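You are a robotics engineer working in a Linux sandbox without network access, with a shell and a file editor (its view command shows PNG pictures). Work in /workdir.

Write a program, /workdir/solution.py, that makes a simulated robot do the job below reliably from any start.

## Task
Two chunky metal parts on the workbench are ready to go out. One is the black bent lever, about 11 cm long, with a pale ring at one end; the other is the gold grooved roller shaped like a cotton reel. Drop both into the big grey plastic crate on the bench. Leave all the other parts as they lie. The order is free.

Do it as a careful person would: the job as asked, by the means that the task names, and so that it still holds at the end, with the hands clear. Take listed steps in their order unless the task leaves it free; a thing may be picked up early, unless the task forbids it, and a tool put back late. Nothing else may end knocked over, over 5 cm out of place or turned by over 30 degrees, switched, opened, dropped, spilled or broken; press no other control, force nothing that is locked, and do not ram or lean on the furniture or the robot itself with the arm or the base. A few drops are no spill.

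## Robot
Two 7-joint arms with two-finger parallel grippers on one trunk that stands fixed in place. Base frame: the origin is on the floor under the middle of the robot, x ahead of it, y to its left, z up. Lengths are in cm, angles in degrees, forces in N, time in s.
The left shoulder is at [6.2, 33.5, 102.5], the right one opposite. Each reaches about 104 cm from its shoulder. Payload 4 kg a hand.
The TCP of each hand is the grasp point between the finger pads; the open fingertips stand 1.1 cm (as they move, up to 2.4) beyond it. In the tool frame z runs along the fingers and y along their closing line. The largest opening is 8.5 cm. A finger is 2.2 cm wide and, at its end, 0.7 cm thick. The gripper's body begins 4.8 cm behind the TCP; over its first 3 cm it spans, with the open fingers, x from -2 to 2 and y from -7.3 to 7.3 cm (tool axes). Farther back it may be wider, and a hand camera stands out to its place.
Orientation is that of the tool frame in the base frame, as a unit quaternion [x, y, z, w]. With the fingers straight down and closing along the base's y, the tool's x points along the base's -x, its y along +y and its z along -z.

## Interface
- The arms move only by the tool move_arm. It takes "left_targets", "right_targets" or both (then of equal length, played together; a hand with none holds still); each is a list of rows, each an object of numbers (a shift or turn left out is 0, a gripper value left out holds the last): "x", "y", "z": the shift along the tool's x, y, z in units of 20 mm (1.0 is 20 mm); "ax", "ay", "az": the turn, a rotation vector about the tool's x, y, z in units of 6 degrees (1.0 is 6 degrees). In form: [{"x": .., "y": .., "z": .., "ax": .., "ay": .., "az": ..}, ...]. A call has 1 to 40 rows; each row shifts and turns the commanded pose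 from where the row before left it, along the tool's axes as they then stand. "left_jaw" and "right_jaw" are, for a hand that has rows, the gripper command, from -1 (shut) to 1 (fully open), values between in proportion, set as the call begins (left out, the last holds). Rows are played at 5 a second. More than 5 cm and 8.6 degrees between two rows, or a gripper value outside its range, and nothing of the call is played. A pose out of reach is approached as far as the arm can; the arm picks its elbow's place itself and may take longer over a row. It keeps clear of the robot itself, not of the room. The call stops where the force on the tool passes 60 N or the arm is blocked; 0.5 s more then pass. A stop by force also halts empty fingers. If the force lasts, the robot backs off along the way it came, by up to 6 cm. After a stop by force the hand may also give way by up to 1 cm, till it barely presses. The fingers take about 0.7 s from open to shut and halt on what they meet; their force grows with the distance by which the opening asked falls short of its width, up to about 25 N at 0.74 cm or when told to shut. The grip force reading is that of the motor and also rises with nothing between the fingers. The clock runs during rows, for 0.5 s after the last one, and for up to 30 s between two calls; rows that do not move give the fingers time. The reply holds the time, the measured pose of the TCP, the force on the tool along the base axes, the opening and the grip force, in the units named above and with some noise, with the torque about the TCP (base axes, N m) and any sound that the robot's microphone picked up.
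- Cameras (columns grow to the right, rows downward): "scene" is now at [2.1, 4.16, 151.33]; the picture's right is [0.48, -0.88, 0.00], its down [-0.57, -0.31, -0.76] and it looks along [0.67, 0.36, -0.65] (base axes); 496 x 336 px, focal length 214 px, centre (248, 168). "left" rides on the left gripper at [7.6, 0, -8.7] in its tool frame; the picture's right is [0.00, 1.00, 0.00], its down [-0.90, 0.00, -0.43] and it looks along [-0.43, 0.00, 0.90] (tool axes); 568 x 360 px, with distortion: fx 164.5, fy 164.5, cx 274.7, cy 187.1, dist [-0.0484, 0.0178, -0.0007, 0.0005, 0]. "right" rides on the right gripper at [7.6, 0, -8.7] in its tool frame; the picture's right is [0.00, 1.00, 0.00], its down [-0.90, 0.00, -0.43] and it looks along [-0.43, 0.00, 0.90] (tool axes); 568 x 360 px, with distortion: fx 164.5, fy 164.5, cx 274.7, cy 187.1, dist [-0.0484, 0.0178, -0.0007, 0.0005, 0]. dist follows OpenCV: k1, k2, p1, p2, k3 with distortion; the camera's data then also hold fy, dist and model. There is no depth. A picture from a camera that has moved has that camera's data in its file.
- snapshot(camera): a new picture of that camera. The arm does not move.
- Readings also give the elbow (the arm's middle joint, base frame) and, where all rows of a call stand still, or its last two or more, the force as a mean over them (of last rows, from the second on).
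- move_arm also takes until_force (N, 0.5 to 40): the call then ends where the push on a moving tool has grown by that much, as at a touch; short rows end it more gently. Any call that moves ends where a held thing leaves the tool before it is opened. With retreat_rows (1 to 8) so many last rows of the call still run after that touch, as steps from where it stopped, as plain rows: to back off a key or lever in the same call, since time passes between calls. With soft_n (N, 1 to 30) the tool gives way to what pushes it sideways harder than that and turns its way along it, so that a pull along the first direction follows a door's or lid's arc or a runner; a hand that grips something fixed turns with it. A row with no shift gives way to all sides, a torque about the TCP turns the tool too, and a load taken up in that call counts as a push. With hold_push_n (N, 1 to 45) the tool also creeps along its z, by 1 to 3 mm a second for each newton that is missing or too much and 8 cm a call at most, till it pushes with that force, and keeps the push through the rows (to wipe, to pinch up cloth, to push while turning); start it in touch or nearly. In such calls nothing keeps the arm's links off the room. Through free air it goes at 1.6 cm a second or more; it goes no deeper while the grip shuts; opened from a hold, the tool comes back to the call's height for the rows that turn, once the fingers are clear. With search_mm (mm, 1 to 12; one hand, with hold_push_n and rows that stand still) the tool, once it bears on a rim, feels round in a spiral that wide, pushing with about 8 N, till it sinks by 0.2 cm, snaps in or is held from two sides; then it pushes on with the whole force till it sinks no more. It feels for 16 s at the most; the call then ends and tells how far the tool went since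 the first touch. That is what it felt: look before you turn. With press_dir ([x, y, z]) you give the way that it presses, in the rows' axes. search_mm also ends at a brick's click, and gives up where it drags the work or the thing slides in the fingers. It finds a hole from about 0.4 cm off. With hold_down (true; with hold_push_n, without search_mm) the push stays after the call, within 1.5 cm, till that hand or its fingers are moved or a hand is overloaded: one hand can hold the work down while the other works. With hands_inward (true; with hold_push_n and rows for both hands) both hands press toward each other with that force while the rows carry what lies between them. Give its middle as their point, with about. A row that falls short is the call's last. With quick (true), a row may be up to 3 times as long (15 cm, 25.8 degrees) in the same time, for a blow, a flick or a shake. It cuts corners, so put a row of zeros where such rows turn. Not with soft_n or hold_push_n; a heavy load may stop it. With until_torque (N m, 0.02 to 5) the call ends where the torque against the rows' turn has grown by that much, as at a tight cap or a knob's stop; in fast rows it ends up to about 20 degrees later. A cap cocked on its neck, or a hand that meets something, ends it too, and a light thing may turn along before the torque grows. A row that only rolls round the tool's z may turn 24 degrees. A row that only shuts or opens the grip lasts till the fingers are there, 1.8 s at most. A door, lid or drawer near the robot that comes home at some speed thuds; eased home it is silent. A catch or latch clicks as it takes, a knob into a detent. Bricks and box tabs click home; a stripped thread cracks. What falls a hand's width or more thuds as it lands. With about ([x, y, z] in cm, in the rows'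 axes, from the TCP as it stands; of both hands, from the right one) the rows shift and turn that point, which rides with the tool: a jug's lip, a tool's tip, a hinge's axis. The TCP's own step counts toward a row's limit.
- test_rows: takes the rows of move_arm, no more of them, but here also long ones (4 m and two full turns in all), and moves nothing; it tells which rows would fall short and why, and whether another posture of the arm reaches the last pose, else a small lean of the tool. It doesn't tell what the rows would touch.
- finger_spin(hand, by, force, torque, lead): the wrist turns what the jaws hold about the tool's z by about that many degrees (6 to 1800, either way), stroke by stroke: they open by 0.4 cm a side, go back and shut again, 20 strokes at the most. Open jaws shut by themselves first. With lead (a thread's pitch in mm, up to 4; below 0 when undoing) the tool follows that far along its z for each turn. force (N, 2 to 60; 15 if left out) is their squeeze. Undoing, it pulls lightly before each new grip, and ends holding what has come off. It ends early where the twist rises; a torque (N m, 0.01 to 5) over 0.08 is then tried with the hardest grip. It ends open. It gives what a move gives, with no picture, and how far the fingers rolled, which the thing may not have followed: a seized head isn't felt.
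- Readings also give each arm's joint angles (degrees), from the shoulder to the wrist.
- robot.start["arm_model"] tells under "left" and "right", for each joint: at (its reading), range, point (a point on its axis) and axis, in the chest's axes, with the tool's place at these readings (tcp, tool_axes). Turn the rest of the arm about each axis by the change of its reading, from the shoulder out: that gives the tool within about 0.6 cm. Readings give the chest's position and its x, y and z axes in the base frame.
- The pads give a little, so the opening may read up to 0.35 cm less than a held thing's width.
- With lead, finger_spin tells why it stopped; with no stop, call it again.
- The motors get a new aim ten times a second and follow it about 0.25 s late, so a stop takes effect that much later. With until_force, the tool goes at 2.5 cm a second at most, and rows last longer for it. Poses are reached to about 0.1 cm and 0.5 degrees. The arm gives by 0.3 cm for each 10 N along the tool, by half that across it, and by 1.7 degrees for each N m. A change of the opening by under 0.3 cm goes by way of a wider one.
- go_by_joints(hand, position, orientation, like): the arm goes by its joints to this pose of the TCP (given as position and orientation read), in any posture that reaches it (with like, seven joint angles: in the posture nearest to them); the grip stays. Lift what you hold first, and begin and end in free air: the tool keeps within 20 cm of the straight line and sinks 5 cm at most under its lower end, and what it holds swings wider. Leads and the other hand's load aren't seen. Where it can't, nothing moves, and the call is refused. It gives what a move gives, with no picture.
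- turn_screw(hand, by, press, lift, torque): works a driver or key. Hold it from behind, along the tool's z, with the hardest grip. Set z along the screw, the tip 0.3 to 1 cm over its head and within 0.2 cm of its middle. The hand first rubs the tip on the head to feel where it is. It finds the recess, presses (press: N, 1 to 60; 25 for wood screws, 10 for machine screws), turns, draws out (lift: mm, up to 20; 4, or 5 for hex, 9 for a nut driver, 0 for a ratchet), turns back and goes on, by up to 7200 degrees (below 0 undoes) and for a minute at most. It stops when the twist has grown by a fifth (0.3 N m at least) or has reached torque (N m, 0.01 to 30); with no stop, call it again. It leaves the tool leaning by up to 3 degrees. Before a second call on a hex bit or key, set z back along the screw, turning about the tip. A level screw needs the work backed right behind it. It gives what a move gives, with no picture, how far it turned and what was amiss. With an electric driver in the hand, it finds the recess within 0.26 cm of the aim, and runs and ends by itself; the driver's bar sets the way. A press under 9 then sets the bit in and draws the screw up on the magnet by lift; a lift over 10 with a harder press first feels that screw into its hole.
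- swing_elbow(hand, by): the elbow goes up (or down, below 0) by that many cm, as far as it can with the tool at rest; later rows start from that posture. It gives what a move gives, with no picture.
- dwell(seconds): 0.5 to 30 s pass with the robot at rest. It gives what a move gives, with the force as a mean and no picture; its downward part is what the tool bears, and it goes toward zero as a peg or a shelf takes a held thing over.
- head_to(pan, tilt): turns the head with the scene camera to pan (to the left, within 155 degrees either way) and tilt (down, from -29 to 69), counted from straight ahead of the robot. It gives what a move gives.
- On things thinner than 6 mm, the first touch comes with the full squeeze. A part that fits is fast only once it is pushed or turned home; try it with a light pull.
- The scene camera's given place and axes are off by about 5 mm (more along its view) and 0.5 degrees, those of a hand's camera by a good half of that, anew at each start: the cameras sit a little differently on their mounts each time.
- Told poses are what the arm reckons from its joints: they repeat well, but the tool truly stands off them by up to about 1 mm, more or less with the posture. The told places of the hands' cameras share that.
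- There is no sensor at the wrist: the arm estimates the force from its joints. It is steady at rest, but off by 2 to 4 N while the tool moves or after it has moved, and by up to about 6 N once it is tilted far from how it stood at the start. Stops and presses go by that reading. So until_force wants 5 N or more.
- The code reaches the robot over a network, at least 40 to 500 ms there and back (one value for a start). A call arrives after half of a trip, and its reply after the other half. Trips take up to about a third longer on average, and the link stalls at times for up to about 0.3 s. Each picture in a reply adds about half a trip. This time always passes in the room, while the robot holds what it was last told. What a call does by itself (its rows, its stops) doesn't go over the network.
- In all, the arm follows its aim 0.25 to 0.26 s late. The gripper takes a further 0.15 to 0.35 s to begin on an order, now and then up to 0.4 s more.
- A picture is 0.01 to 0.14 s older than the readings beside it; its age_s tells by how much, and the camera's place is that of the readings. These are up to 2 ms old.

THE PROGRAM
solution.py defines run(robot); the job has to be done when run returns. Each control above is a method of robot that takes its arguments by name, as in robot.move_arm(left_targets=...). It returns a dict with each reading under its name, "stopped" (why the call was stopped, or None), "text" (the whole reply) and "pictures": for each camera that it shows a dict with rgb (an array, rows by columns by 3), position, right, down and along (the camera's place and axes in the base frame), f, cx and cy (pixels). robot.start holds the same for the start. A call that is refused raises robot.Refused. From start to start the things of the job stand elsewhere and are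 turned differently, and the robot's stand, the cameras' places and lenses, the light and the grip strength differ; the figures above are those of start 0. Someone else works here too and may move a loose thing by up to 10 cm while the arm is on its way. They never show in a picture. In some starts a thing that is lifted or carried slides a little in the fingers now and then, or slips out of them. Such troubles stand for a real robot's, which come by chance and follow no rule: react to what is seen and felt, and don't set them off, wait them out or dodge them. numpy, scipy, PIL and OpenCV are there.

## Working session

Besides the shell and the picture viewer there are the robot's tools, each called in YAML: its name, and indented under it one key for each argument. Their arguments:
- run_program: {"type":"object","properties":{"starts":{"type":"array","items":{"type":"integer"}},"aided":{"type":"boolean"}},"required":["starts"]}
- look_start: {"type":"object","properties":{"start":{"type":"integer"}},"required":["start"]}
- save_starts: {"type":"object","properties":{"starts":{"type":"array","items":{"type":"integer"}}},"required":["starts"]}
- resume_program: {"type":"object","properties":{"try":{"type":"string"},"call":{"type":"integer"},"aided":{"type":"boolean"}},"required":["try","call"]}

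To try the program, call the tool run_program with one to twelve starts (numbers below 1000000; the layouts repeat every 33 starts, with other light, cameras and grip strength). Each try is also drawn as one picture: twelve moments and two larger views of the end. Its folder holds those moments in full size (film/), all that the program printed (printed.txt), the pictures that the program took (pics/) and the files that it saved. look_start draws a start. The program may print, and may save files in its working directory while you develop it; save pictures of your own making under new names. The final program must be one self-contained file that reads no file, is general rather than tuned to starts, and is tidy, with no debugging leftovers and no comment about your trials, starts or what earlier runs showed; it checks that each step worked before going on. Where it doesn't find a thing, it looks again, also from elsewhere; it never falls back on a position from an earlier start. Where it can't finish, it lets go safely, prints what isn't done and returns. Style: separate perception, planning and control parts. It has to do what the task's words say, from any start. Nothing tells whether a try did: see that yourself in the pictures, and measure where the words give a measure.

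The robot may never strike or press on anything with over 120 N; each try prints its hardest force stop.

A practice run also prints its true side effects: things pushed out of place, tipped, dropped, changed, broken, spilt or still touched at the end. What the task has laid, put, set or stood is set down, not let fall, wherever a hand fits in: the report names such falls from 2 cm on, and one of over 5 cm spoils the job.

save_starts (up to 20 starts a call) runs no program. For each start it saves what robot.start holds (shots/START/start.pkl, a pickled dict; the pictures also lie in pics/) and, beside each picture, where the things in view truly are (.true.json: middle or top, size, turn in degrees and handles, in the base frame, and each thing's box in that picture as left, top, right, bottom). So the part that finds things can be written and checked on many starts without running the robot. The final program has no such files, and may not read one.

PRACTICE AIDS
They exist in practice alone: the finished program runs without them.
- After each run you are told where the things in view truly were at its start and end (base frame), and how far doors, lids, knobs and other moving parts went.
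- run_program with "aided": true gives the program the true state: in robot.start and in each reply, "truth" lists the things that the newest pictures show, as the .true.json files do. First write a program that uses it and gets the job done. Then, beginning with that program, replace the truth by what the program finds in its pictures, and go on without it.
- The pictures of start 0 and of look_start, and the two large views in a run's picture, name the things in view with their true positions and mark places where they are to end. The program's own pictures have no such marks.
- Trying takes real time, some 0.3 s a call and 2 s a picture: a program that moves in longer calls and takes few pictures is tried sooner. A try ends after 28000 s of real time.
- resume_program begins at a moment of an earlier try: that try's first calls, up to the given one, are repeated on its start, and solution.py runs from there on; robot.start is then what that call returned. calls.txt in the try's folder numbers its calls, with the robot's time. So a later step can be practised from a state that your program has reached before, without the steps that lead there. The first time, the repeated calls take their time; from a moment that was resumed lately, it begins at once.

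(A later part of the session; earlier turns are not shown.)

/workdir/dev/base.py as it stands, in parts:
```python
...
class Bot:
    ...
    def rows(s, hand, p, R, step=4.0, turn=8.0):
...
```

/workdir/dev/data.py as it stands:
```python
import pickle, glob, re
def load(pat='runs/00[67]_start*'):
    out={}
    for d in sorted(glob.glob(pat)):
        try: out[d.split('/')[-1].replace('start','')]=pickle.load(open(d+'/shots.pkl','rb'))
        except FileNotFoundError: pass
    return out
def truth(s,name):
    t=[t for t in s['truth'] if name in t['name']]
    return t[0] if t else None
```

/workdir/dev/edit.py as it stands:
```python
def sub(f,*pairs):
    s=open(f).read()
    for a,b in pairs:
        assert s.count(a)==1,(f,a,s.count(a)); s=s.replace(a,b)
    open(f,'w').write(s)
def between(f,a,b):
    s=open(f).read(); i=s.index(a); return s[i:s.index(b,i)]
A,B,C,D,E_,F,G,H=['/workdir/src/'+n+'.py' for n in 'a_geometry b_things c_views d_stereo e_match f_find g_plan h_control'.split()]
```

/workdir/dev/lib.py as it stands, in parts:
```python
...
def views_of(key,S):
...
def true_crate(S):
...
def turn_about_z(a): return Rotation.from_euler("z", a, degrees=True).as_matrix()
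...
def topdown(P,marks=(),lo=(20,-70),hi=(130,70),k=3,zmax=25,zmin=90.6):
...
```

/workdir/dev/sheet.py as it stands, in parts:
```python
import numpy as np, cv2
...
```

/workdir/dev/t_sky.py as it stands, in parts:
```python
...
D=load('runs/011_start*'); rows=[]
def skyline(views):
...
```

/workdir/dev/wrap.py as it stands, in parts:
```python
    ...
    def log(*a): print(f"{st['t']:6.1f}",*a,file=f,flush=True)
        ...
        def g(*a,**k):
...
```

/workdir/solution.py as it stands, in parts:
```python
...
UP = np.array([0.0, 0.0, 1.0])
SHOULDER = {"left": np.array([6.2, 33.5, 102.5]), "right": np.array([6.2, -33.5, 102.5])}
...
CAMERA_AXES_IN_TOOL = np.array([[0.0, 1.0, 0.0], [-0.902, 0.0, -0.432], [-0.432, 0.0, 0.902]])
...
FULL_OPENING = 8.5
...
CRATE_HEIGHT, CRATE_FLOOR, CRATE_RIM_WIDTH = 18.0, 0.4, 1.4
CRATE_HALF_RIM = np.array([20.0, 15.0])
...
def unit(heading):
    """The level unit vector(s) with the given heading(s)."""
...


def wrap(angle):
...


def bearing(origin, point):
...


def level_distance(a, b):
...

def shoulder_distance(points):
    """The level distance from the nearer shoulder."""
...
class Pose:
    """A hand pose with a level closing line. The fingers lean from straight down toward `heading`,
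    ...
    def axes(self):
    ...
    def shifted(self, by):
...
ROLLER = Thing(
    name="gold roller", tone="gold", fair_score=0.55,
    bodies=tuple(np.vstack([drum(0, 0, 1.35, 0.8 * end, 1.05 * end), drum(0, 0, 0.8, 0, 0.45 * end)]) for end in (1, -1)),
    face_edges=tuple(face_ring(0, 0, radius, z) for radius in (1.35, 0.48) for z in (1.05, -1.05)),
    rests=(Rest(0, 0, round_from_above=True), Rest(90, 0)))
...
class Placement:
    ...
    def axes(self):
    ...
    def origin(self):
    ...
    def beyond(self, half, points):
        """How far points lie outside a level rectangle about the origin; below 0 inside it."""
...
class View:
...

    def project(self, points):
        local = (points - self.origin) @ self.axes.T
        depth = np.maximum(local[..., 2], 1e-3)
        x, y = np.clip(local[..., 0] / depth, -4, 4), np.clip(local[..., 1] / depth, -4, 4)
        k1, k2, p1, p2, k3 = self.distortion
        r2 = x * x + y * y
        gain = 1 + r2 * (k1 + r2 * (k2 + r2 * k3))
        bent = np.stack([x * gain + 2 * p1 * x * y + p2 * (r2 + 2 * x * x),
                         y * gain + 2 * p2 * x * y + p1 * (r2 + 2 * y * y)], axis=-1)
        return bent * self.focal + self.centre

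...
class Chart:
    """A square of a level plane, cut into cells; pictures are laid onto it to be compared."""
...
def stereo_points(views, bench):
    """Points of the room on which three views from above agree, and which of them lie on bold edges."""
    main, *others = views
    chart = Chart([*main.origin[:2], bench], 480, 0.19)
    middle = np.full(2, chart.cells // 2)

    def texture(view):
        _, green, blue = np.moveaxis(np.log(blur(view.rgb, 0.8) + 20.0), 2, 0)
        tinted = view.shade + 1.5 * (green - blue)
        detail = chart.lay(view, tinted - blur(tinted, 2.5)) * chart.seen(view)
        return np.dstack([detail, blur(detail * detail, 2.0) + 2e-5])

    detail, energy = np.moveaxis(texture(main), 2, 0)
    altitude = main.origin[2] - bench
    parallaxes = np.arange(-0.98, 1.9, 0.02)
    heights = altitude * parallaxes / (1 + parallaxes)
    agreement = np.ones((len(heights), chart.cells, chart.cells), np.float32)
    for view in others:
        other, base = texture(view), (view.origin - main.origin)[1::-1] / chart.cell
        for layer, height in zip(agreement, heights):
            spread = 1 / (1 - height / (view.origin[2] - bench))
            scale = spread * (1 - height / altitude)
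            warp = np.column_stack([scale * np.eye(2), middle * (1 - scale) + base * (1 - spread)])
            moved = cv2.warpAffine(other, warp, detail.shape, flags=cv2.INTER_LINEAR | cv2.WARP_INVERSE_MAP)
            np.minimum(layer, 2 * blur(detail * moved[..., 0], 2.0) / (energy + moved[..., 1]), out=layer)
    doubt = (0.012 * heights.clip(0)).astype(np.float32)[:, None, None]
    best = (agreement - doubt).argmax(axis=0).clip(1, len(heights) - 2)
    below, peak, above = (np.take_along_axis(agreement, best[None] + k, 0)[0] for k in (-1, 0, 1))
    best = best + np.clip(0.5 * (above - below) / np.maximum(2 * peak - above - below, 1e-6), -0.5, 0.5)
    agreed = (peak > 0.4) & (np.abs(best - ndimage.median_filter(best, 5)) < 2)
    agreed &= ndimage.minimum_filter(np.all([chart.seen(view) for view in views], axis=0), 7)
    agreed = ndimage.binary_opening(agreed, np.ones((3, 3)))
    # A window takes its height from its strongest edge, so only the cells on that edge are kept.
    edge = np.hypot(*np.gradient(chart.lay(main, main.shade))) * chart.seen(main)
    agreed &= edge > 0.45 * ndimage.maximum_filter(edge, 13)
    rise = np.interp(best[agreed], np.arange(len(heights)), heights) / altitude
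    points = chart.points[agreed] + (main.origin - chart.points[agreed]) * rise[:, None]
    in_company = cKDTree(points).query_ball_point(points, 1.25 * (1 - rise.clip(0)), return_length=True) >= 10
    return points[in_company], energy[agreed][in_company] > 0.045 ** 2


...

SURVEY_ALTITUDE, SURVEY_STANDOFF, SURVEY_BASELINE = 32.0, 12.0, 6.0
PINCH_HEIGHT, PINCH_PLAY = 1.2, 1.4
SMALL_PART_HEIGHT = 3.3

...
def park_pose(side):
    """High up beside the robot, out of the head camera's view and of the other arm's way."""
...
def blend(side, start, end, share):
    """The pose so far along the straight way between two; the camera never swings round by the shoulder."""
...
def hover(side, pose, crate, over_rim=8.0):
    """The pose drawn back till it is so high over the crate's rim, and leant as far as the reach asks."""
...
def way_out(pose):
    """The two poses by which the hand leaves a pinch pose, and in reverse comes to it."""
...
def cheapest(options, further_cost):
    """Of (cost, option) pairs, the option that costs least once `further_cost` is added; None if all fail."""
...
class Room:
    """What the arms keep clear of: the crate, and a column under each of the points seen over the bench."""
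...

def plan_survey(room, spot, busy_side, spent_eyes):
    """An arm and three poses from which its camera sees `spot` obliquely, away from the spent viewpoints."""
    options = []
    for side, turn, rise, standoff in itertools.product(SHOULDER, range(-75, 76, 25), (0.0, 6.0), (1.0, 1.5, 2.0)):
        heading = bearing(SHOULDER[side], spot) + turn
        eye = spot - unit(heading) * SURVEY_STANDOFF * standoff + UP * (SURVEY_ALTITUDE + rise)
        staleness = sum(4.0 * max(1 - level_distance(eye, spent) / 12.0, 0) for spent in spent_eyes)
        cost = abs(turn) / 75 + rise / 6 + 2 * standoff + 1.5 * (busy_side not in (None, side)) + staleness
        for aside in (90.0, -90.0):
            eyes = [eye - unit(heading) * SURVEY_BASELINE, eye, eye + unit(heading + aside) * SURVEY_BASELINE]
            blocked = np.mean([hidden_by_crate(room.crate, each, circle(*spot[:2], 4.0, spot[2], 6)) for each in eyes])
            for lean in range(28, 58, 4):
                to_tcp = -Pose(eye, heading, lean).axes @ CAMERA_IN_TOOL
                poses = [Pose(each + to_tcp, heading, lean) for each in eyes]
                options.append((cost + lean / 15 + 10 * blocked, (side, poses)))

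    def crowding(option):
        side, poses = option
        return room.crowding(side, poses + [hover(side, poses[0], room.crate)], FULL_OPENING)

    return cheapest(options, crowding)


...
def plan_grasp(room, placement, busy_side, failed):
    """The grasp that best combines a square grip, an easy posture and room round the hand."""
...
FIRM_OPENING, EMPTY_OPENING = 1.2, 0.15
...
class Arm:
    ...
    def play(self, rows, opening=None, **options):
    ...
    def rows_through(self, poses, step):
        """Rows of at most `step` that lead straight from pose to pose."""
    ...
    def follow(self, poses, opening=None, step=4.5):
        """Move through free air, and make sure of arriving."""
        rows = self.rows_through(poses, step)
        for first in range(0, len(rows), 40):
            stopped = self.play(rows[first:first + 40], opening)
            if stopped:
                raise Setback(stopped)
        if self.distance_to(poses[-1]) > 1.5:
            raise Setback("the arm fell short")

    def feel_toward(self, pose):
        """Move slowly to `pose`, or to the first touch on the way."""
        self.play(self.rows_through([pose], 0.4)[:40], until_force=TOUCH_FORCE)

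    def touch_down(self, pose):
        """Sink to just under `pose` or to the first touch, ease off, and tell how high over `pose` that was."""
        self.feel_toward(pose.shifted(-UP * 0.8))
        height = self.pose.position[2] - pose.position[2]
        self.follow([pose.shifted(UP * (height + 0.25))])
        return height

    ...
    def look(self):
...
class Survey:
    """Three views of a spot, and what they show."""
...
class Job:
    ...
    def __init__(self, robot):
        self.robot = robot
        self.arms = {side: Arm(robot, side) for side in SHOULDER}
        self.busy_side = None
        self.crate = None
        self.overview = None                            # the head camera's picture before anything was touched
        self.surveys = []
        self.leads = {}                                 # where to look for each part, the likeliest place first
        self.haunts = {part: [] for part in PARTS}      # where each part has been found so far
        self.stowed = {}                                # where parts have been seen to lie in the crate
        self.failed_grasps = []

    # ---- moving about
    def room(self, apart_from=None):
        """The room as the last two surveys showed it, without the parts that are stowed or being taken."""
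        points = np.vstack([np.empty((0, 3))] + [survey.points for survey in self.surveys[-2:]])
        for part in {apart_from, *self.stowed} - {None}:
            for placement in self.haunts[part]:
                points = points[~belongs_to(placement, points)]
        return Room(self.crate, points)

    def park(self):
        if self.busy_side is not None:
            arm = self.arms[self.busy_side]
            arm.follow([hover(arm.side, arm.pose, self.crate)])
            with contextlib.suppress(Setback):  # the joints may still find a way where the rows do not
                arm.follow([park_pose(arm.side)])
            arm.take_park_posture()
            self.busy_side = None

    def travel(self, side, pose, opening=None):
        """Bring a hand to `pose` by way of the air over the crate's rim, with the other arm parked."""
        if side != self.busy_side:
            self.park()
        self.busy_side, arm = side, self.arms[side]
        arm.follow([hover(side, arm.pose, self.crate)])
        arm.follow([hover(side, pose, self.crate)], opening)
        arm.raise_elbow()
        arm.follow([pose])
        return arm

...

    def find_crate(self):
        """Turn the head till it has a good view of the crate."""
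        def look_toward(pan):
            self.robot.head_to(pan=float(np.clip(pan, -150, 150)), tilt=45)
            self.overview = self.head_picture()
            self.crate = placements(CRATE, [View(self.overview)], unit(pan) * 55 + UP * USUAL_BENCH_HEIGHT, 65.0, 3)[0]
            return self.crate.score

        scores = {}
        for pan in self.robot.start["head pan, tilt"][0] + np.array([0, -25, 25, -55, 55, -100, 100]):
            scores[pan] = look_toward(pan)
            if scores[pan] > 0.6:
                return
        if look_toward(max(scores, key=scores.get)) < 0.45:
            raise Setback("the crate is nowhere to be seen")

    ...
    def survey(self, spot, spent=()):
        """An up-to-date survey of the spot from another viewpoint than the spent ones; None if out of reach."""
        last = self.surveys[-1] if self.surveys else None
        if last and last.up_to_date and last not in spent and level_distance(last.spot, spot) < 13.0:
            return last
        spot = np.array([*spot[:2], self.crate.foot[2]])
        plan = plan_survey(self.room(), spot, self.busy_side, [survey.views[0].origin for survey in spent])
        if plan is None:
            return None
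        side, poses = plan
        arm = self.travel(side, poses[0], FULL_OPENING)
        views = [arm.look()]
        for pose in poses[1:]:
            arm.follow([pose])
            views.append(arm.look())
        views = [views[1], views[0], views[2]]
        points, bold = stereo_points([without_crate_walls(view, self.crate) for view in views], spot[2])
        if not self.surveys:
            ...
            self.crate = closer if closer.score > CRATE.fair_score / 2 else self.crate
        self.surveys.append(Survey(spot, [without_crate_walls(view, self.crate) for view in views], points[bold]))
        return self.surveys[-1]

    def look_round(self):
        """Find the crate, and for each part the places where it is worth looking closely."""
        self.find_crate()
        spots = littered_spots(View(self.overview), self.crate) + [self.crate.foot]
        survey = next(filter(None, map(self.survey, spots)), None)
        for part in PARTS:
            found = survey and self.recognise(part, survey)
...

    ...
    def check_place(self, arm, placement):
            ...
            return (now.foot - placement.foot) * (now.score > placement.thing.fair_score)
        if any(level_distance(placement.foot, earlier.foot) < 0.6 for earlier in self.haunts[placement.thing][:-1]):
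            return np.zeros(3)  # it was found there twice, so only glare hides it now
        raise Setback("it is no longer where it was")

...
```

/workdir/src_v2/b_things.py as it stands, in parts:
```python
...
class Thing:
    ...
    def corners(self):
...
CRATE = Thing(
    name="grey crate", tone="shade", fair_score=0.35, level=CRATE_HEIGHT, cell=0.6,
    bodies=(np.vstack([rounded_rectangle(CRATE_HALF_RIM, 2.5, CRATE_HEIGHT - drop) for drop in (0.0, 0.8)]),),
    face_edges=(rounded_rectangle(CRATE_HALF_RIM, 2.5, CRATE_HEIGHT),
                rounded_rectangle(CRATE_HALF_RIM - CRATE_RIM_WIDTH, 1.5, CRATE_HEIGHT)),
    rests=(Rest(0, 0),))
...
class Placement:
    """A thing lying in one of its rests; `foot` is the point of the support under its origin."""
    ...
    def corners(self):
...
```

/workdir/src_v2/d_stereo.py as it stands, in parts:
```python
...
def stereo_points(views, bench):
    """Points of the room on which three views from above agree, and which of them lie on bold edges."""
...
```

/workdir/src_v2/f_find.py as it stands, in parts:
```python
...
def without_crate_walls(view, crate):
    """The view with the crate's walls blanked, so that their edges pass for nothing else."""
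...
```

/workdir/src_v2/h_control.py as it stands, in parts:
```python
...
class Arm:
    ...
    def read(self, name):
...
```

View /workdir/pics/a.png

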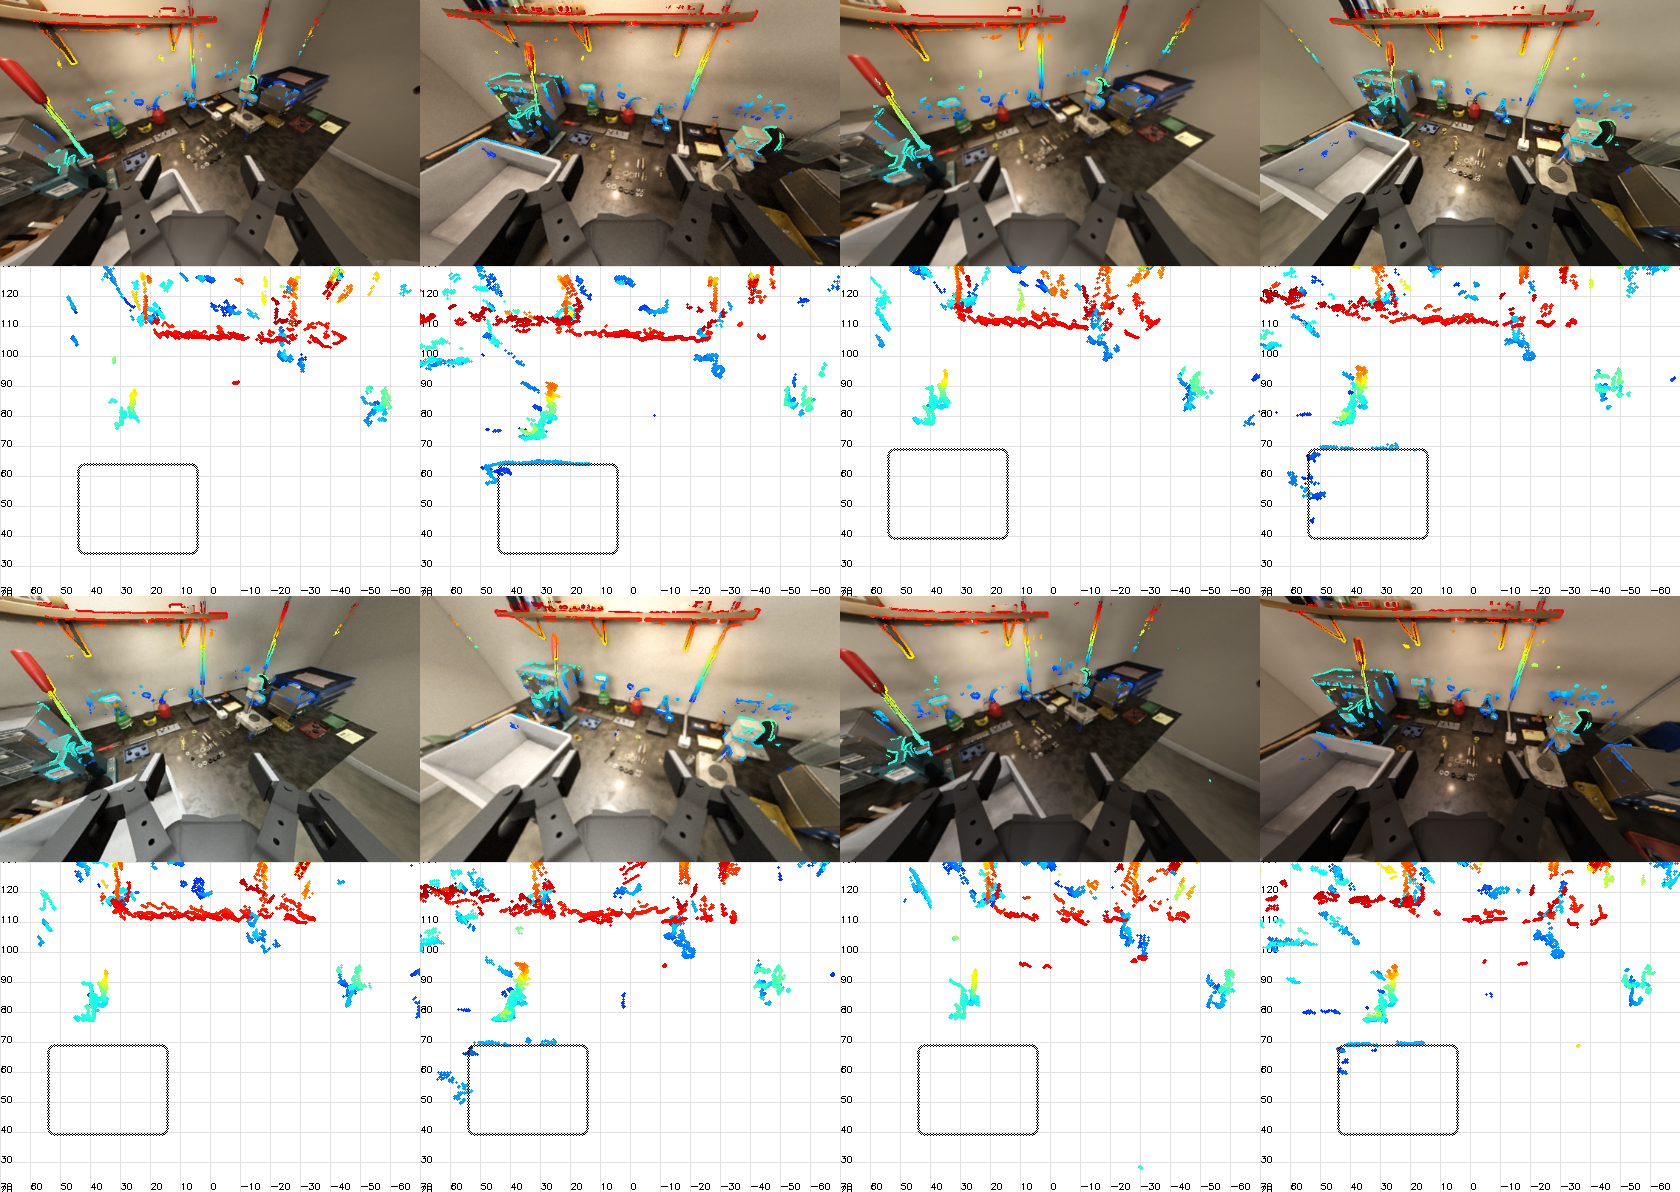

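```bash
cd /workdir; cat > dev/t_sky2.py <<'E'
exec(open('dev/t_sky.py').read().split('for key in')[0])
ims=[]
for key in D:
    S=views_of(key,D[key]); crate=true_crate(S)
    V=[s['view'] for s in S if s['cam']=='right'][2:]
    P,b=skyline(V); P=P[b]
    if key.endswith('_8'): P=P@turn_about_z(45).T; c=crate.corners@turn_about_z(45).T
    else: c=crate.corners
    ims.append(topdown(P,c,zmax=60,zmin=102))
Image.fromarray(np.vstack([np.hstack(ims[:3]),np.hstack(ims[3:])])).save('pics/a.png')
E
python dev/t_sky2.py
cat > dev/surveys.py <<'E'
exec(open('dev/lib.py').read())
import re
def surveys_of(d):
    """indices of the survey triples in a run folder"""
    out=[];cur=None
    for l in open(d+'/log.txt'):
        if 'plan_survey -> [' in l: cur=[]
        m=re.search(r'snap (\d+) (left|right)',l)
        if m and cur is not None:
            cur.append(int(m[1]))
            if len(cur)==3: out.append(cur); cur=None
    return out
if __name__=='__main__':
    R={}
    for d in sorted(glob.glob('runs/009*')+glob.glob('runs/010*')):
        n=int(d.split('start')[1]); S=views_of(d,pickle.load(open(d+'/shots.pkl','rb')))
        import json
        T=json.load(open(glob.glob(f'shots/{n%33}/pics/*scene*.true.json')[0])); T=T if isinstance(T,list) else T['things']
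        crate=true_crate([dict(truth=T)])
        for a,b,c in surveys_of(d):
            V=[without_crate_walls(S[j]['view'],crate) for j in (b,a,c)]
            P,bold=stereo_points(V,90.); R[d,b]=(P[bold],crate.foot,crate.yaw,V[0].origin)
    pickle.dump(R,open('dev/close.pkl','wb')); print(len(R))
E
python dev/surveys.py
```

```text
64
```

View /workdir/pics/a.png

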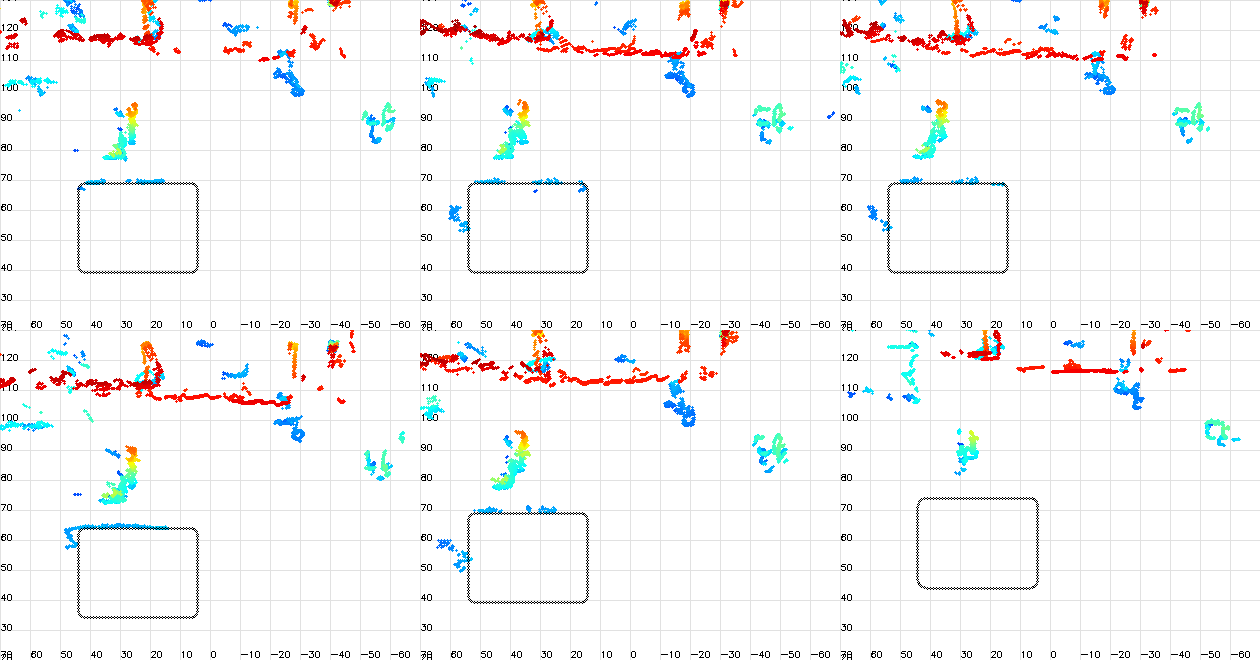

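```bash
cd /workdir; cat > dev/t_close.py <<'E'
exec(open('dev/lib.py').read())
R=pickle.load(open('dev/close.pkl','rb')); A=[]
for k,(P,foot,yaw,eye) in R.items():
    A.append((P-foot)@turn_about_z(-90-yaw).T+[54,24,90])
A=np.vstack(A); c=Placement(CRATE,CRATE.rests[0],np.array([54,24,90.]),-90).corners
kw=dict(lo=(40,-60),hi=(120,50),k=5)
Image.fromarray(np.hstack([topdown(A[A[:,2]<93.3],c,zmax=3.3,**kw),topdown(A[A[:,2]<100],c,zmax=10,zmin=93.3,**kw),topdown(A,c,zmin=100,**kw)])).save('pics/a.png')
E
python dev/t_close.py
```

```text
(no output)
```

View /workdir/pics/a.png

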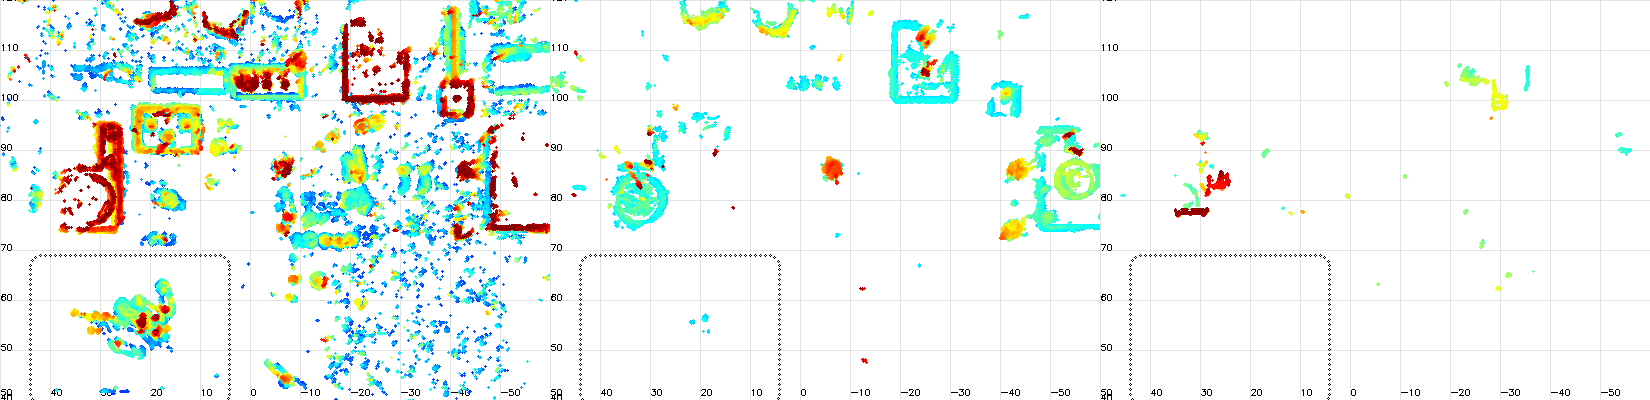

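```bash
cd /workdir; grep -E "plan_grasp|RAISED|find ->|touch_down|plan_carry|left the|slip|check_place" -A0 runs/010_start115/log.txt | cut -c1-170 | grep -v "^--"; echo; awk '/plan_grasp -> <left/{c++} c==1' runs/010_start115/log.txt | grep move_arm | sed -n 6,16p | cut -c1-130; echo; grep -E "plan_grasp|RAISED|find ->|plan_carry" runs/010_start119/log.txt | cut -c1-150
```

```text
  30.8 find -> <black lever [76.44, 2.02, 89.93] yaw 2 r-15 s0.91> (0.0s)
  30.8 plan_grasp -> <right <[75.8, 2.2, 92.5] h-5 l24> w2.61> (0.1s)
  42.5 check_place -> [0.07, 0.04, 0.0] (0.0s)
  49.6 touch_down -> -0.00 (0.0s)
  49.6 check_place -> [0.15, 0.0, 0.0] (0.0s)
  52.7 plan_carry -> [<[64.5, 5.2, 115.7] h-2 l28>, <[49.4, 24.1, 115.7] h31 l27>] (0.0s)
  63.5 touch_down -> 0.45 (0.0s)
  74.2 find -> <black lever [56.77, 28.45, 90.33] yaw 40 r-15 s0.91> (5.1s)
  86.3 find -> <gold roller [95.48, 15.82, 89.93] yaw 0 r0 s0.90> (3.2s)
  86.3 plan_grasp -> <left <[94.6, 16.0, 92.4] h-10 l42> w2.69> (0.9s)
 105.8 check_place -> [0.0, -0.11, 0.0] (0.1s)
 111.9 touch_down -> -0.23 (0.0s)
 111.9 check_place -> [0.04, -0.04, 0.0] (0.1s)
 115.4 pick RAISED it slid in the fingers
 116.5    move_arm left [91.3, 16.5, 97.3] open 0.0 F [1.0, 1.0, -2.0] J [6, 58, -16, 42, 21, 40, -11] stopped in row 1 (left hand): the held thing left the tool; the com
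 116.5 find RAISED stopped in row 1 (left hand): the held thing left the tool; the commanded pose is now the measured one
 123.4 find -> <gold roller [90.08, 13.1, 89.93] yaw 145 r90 s0.81> (2.7s)
 123.4 plan_grasp -> <left <[89.3, 13.5, 92.5] h-25 l33> w2.54> (0.1s)
 130.2 check_place -> [-0.04, -0.19, 0.0] (0.0s)
 136.6 touch_down -> -0.20 (0.0s)
 136.6 check_place -> [0.04, -0.04, 0.0] (0.1s)
 140.2    move_arm left [86.7, 14.4, 98.2] open 0.0 F [2.0, 1.0, 1.0] J [6, 57, -15, 36, 6, 55, 12] stopped in row 4 (left hand): the held thing left the tool; the comman
 140.2 pick RAISED stopped in row 4 (left hand): the held thing left the tool; the commanded pose is now the measured one
 141.0    move_arm left [86.7, 14.4, 98.3] open 0.0 F [-0.0, 1.0, 0.0] J [6, 57, -15, 36, 6, 55, 12] stopped in row 1 (left hand): the held thing left the tool; the comma
 161.6 find -> <gold roller [90.56, 16.85, 89.93] yaw 0 r0 s0.86> (3.2s)
 161.6 plan_grasp -> <left <[89.7, 16.7, 92.5] h10 l33> w2.69> (0.6s)
 183.8 check_place -> [0.04, -0.07, 0.0] (0.1s)
 190.8 touch_down -> -0.21 (0.0s)
 190.8 check_place -> [0.0, -0.04, 0.0] (0.1s)
 193.9 plan_carry -> [<[77.6, 14.6, 112.7] h10 l33>, <[49.8, 38.2, 112.7] h6 l20>] (0.0s)
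 202.6 touch_down -> 0.38 (0.0s)
 224.0 find -> <gold roller [56.7, 39.1, 90.33] yaw 0 r0 s0.91> (2.9s)
 224.0 find -> <gold roller [56.7, 39.1, 90.33] yaw 0 r0 s0.91> (0.0s)
 224.0 find -> <black lever [56.78, 28.42, 90.33] yaw 40 r-15 s0.93> (2.5s)

 109.3    move_arm left [94.7, 15.8, 93.9] open 4.03 F [3.0, 1.0, 2.0] J [8, 67, -17, 29, 21, 44, -8]  
 111.1    move_arm left [94.6, 15.9, 92.2] open 4.09 F [2.0, 2.0, 6.0] J [7, 66, -16, 33, 21, 39, -10]  
 111.9    move_arm left [94.6, 15.9, 92.2] open 4.09 F [5.0, 1.0, 5.0] J [7, 67, -16, 32, 21, 41, -9]  
 113.8    move_arm left [94.5, 15.8, 92.3] open 2.62 F [1.0, 2.0, 6.0] J [7, 67, -16, 32, 21, 41, -9]  
 115.4    move_arm left [91.3, 16.5, 97.3] open 0.0 F [1.0, 2.0, 0.0] J [6, 58, -16, 42, 21, 40, -11]  
 116.5    move_arm left [91.3, 16.5, 97.3] open 0.0 F [1.0, 1.0, -2.0] J [6, 58, -16, 42, 21, 40, -11] stopped in row 1 (left hand
 118.7    move_arm left [74.9, 19.3, 116.0] open 0.0 F [1.0, 3.0, 1.0] J [1, 27, -19, 66, 16, 47, -11]  
 119.8    move_arm left [72.6, 20.4, 115.9] open 8.29 F [2.0, 1.0, 0.0] J [5, 33, -13, 48, 9, 72, -4]  
 120.9    move_arm left [75.2, 19.8, 110.7] open 8.5 F [-1.0, -0.0, 0.0] J [5, 36, -13, 52, 9, 64, -4]  
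 122.2    move_arm left [81.2, 18.7, 110.7] open 8.5 F [-0.0, -0.0, -1.0] J [8, 49, -11, 27, 10, 76, -2]  
 123.4    move_arm left [82.2, 24.4, 110.7] open 8.5 F [0.0, -2.0, -0.0] J [2, 49, -12, 27, 8, 76, 3]  

  33.6 find -> <black lever [76.71, -2.98, 89.96] yaw 1 r-15 s0.90> (0.0s)
  33.6 plan_grasp -> <right <[76.3, -2.8, 92.6] h-6 l18> w2.61> (0.1s)
  56.5 plan_carry -> [<[67.3, 0.3, 115.8] h-0 l27>, <[49.8, 20.9, 115.8] h51 l22>] (0.0s)
  58.9 carry RAISED stopped in row 8 (right hand): the held thing left the tool; the commanded pose is now the measured one
  58.9 put RAISED stopped in row 8 (right hand): the held thing left the tool; the commanded pose is now the measured one
  67.7 find -> <black lever [64.14, -4.17, 89.96] yaw 354 r-15 s0.87> (3.9s)
  67.7 plan_grasp -> <right <[64.0, -4.0, 92.5] h-13 l9> w2.61> (0.1s)
  87.2 plan_carry -> [<[57.5, 3.9, 115.8] h7 l16>, <[49.8, 20.9, 115.8] h51 l22>] (0.0s)
  90.7 carry RAISED stopped in row 10 (right hand): the held thing left the tool; the commanded pose is now the measured one
  90.7 put RAISED stopped in row 10 (right hand): the held thing left the tool; the commanded pose is now the measured one
 113.7 find -> <black lever [44.05, -2.45, 89.96] yaw 54 r-134 s0.77> (10.1s)
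 113.7 plan_grasp -> <right <[43.5, -2.6, 92.6] h59 l18> w3.02> (0.1s)
 136.2 plan_carry -> [<[42.8, 0.3, 115.8] h56 l19>, <[49.8, 20.9, 115.8] h51 l22>] (0.0s)
 174.7 find -> <black lever [54.32, 25.82, 90.36] yaw 54 r-134 s0.85> (5.0s)
 188.0 find -> <gold roller [95.27, 8.95, 89.96] yaw 0 r0 s0.94> (3.1s)
 188.0 plan_grasp -> <right <[94.6, 8.5, 92.1] h30 l60> w2.70> (1.0s)
 209.2 plan_carry -> [<[65.9, -8.1, 112.7] h30 l60>, <[52.7, 21.0, 112.7] h74 l40>] (0.0s)
 235.0 find -> <gold roller [56.89, 35.77, 90.36] yaw 0 r0 s0.92> (2.8s)
 235.0 find -> <gold roller [56.89, 35.77, 90.36] yaw 0 r0 s0.92> (0.0s)
 235.0 find -> <black lever [54.27, 25.86, 90.36] yaw 53 r-134 s0.90> (2.5s)
```

```bash
cd /workdir; cat dev/sheet.py; grep -E "snap|touch_down" runs/010_start115/log.txt | grep -A1 touch_down | grep snap; grep snap runs/010_start119/log.txt | tail -3
```

```text
import numpy as np, cv2
from PIL import Image
def sheet(ims, n, name='pics/a.png', labels=None, scale=1):
    ims=[cv2.resize(np.ascontiguousarray(i if i.ndim==3 else np.dstack([i]*3)),None,fx=scale,fy=scale,interpolation=cv2.INTER_CUBIC if scale>1 else cv2.INTER_AREA) for i in ims]
    h=max(i.shape[0] for i in ims); w=max(i.shape[1] for i in ims)
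    out=np.zeros((h*((len(ims)+n-1)//n),w*n,3),np.uint8)
    for k,i in enumerate(ims):
        if labels: cv2.putText(i,str(labels[k]),(2,12),0,0.42,(0,255,255),1,cv2.LINE_AA)
        out[k//n*h:k//n*h+i.shape[0],k%n*w:k%n*w+i.shape[1]]=i
    Image.fromarray(out).save(name)
  49.6 snap 9 right
  71.6 snap 11 right
 111.9 snap 18 left
 136.6 snap 23 left
 190.8 snap 28 left
 221.4 snap 30 right
 231.2 snap 33 right
 232.7 snap 34 right
 235.0 snap 35 right
```

```bash
cd /workdir; cat > /tmp/e1.py <<'E'
exec(open('dev/edit.py').read())
sub(C,('''    def project(self, points):
''','''    def turned(self, frame):
        """The same view, told in other axes (the rows of `frame`)."""
        view = copy.copy(self)
        view.origin, view.axes, view.clear = frame @ self.origin, self.axes @ frame.T, self.clear
        return view

    def project(self, points):
'''))
sub(D,('''"""Points of the room on which three views from above agree, and which of them lie on bold edges."""
    main, *others = views
    chart = Chart([*main.origin[:2], bench], 480, 0.19)
''','''"""Points of the room on which several views from above agree, and which of them lie on bold edges."""
    main, *others = views
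    altitude = main.origin[2] - bench
    chart = Chart([*main.origin[:2], bench], 480, altitude / 168)
'''),('''    altitude = main.origin[2] - bench
    parallaxes''','''    parallaxes'''),
('doubt = (0.012 * heights.clip(0))','doubt = (0.38 * heights.clip(0) / altitude)'),
('''    in_company = cKDTree(points).query_ball_point(points, 1.25 * (1 - rise.clip(0)), return_length=True) >= 10
    return points[in_company], energy[agreed][in_company] > 0.045 ** 2
''','''    company = cKDTree(points).query_ball_point(points, 6.5 * chart.cell * (1 - rise.clip(0)), return_length=True)
    return points[company >= 10], energy[agreed][company >= 10] > 0.045 ** 2


def skyline_points(views, crate):
    """Points of the things that tower over the bench, from views that look across it."""
    frame = views[0].axes * [[1], [-1], [-1]]
    points, bold = stereo_points([view.turned(frame) for view in views], frame[2] @ views[0].origin - 60.0)
    points = points[bold] @ frame
    height = points[:, 2] - crate.foot[2]
    on_crate = (crate.beyond(CRATE_HALF_RIM, points) < 8.0) & (height < CRATE_HEIGHT + 3.0)
    on_robot = shoulder_distance(points) < 50.0
    return points[(height > 12.0) & ~on_crate & ~on_robot]
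'''))
sub(G,('''SURVEY_ALTITUDE, SURVEY_STANDOFF, SURVEY_BASELINE = 32.0, 12.0, 6.0
''','''SURVEY_ALTITUDE, SURVEY_STANDOFF, SURVEY_BASELINE = 32.0, 12.0, 6.0
SURVEY_CEILING = 8.5        # over the bench; what stands higher is known better from the lookouts
'''),
('''def plan_survey(room,''','''def plan_route(room, side, start, end):
    """The way from one hover pose to another: straight, or bent toward the shoulder round tall things."""
    middle = blend(side, start, end, 0.5)
    inward = unit(bearing(middle.position, SHOULDER[side]))

    def crowding(via):
        poses = [blend(side, via, far, share) for far in (start, end) for share in np.arange(0.0, 1.0, 0.2)]
        return room.crowding(side, poses, FULL_OPENING)

    return [cheapest([(pull / 50, middle.shifted(inward * pull)) for pull in (0, 10, 20, 30)], crowding) or middle, end]


def plan_lookout(side, spot):
    """Four poses high up in front of the robot, from which the hand camera looks across the bench."""
    heading = bearing(SHOULDER[side], spot)
    pose = Pose(SHOULDER[side] + unit(heading) * 49.0 + UP * 30.0, heading, 70.0)
    right, down, _ = CAMERA_AXES_IN_TOOL @ pose.axes.T
    return [pose] + [pose.shifted(7.0 * way) for way in (right, -down, -right)]


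def plan_survey(room,'''))
sub(H,('''        rows = self.rows_through(poses, step)
        for first in range(0, len(rows), 40):
            stopped = self.play(rows[first:first + 40], opening)
            if stopped:
''','''        rows, was_empty = self.rows_through(poses, step), self.opening < EMPTY_OPENING
        for first in range(0, len(rows), 40):
            stopped = self.play(rows[first:first + 40], opening)
            if stopped and was_empty and "left the tool" in stopped:  # late word of a loss that is known
                return self.follow(poses, opening, step)
            if stopped:
'''),
('''        """Move slowly to `pose`, or to the first touch on the way."""
        self.play(''','''        """Move slowly to `pose`, or to the first touch on the way; tells why it stopped short."""
        return self.play('''),
('''        self.feel_toward(pose.shifted(-UP * 0.8))
        height = self.pose.position[2] - pose.position[2]
        self.follow([pose.shifted(UP * (height + 0.25))])
''','''        aim = pose.shifted(-UP * 0.8)
        give = 0.0 if self.feel_toward(aim) else self.pose.position[2] - aim.position[2]
        height = self.pose.position[2] - pose.position[2]
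        self.follow([pose.shifted(UP * (height + give + 0.25))])
'''),
('''        self.surveys = []
''','''        self.skyline = np.empty((0, 3))
        self.surveys = []
'''),
('''        self.failed_grasps = []
''','''        self.missed = []                                # placements that a look from close by did not bear out
        self.failed_grasps = []
'''),
('''        points = np.vstack([np.empty((0, 3))] + [survey''','''        points = np.vstack([self.skyline] + [survey'''),
('''                arm.follow([park_pose(arm.side)])
''','''                arm.follow(plan_route(self.room(), arm.side, arm.pose, park_pose(arm.side)))
'''),
('''        arm.follow([hover(side, pose, self.crate)], opening)
''','''        arm.follow(plan_route(self.room(), side, arm.pose, hover(side, pose, self.crate)), opening)
'''),
('''    def find_crate(self):''','''    def views_from(self, side, poses):
        arm = self.travel(side, poses[0], FULL_OPENING)
        views = [arm.look()]
        for pose in poses[1:]:
            arm.follow([pose])
            views.append(arm.look())
        return views

    def find_crate(self):'''),
('''        side, poses = plan
        arm = self.travel(side, poses[0], FULL_OPENING)
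        views = [arm.look()]
        for pose in poses[1:]:
            arm.follow([pose])
            views.append(arm.look())
        views = [views[1], views[0], views[2]]
''','''        behind, middle, beside = self.views_from(*plan)
        views = [middle, behind, beside]
'''),
('''        self.surveys.append(Survey(spot, [without_crate_walls(view, self.crate) for view in views], points[bold]))
''','''        points = points[bold & (points[:, 2] < self.crate.foot[2] + SURVEY_CEILING)]
        self.surveys.append(Survey(spot, [without_crate_walls(view, self.crate) for view in views], points))
'''),
('''        """Find the crate, and for each part the places where it is worth looking closely."""''','''        """Find the crate, the tall things, and for each part the places where it is worth looking closely."""'''),
('''        survey = next(filter(None, map(self.survey, spots)), None)
''','''        for side in self.arms:
            views = self.views_from(side, plan_lookout(side, spots[0]))
            self.skyline = np.vstack([self.skyline, skyline_points(views, self.crate)])
        survey = next(filter(None, map(self.survey, spots)), None)
'''),
('''        if any(level_distance(placement.foot, earlier.foot) < 0.6 for earlier in self.haunts[placement.thing][:-1]):
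            return np.zeros(3)  # it was found there twice, so only glare hides it now
''','''        if any(level_distance(placement.foot, earlier.foot) < 1.0 for earlier in self.missed):
            return np.zeros(3)  # it was missed here before and yet found again, so only glare hides it
        self.missed.append(placement)
'''))
E
python /tmp/e1.py && cat src/*.py dev/wrap.py > solution.py && python -c "import solution"
cat > dev/t_route.py <<'E'
exec(open('dev/lib.py').read())
D=load('runs/011_start*')
show=lambda x:f"<{x.position.round(0).tolist()} h{wrap(x.heading):.0f} l{x.lean:.0f}>"
for key in D:
    S=views_of(key,D[key]); crate=true_crate(S)
    P=np.vstack([skyline_points([s['view'] for s in S if s['cam']==side][2:],crate) for side in SHOULDER])
    t=time.time(); room=Room(crate,P); print(key,len(P),'room %.2f'%(time.time()-t))
    c=[truth(s,'grooved') for s in S if truth(s,'grooved')][0]['centre']
    pl=Placement(ROLLER,ROLLER.rests[0],np.array([*c[:2],90.]),0)
    t=time.time(); g=plan_grasp(room,pl,'right',[]); print('  ',g.side,show(g.pose),'%.1f'%(time.time()-t))
    t=time.time(); e=hover(g.side,way_out(g.pose)[1],crate); r=plan_route(room,g.side,park_pose(g.side),e); print('  ',[show(x) for x in r],show(blend(g.side,park_pose(g.side),e,.5)),'%.2f'%(time.time()-t))
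    if key.endswith('_3'): print('old',room.crowding('left',[hover('left',way_out(Pose(np.array([84.7,6.9,92.4]),-60,42))[1],crate)],4.1))
E
python dev/t_route.py
```

```text
011_1 9618 room 0.03
   right <[94.0, -22.0, 92.0] h-20 l45> 0.5
   ['<[52.0, -39.0, 122.0] h-35 l35>', '<[73.0, -15.0, 116.0] h-20 l45>'] <[52.0, -39.0, 122.0] h-35 l35> 0.00
011_13 9772 room 0.03
   right <[90.0, -4.0, 93.0] h20 l39> 0.3
   ['<[52.0, -36.0, 122.0] h-15 l32>', '<[73.0, -10.0, 116.0] h20 l39>'] <[52.0, -36.0, 122.0] h-15 l32> 0.00
011_16 10058 room 0.03
   left <[95.0, 16.0, 92.0] h-10 l42> 0.6
   ['<[53.0, 41.0, 122.0] h20 l34>', '<[75.0, 19.0, 116.0] h-10 l42>'] <[53.0, 41.0, 122.0] h20 l34> 0.00
011_3 9861 room 0.03
   right <[84.0, 6.0, 93.0] h30 l36> 0.2
   ['<[51.0, -32.0, 122.0] h-10 l30>', '<[71.0, -2.0, 116.0] h30 l36>'] <[51.0, -32.0, 122.0] h-10 l30> 0.00
old inf
011_5 9664 room 0.03
   right <[92.0, -7.0, 93.0] h20 l39> 0.3
   ['<[53.0, -38.0, 122.0] h-15 l32>', '<[75.0, -13.0, 116.0] h20 l39>'] <[53.0, -38.0, 122.0] h-15 l32> 0.00
011_8 10338 room 0.04
   right <[53.0, -88.0, 92.0] h-80 l45> 1.1
   ['<[40.0, -64.0, 122.0] h-65 l35>', '<[49.0, -66.0, 116.0] h-80 l45>'] <[40.0, -64.0, 122.0] h-65 l35> 0.00
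```

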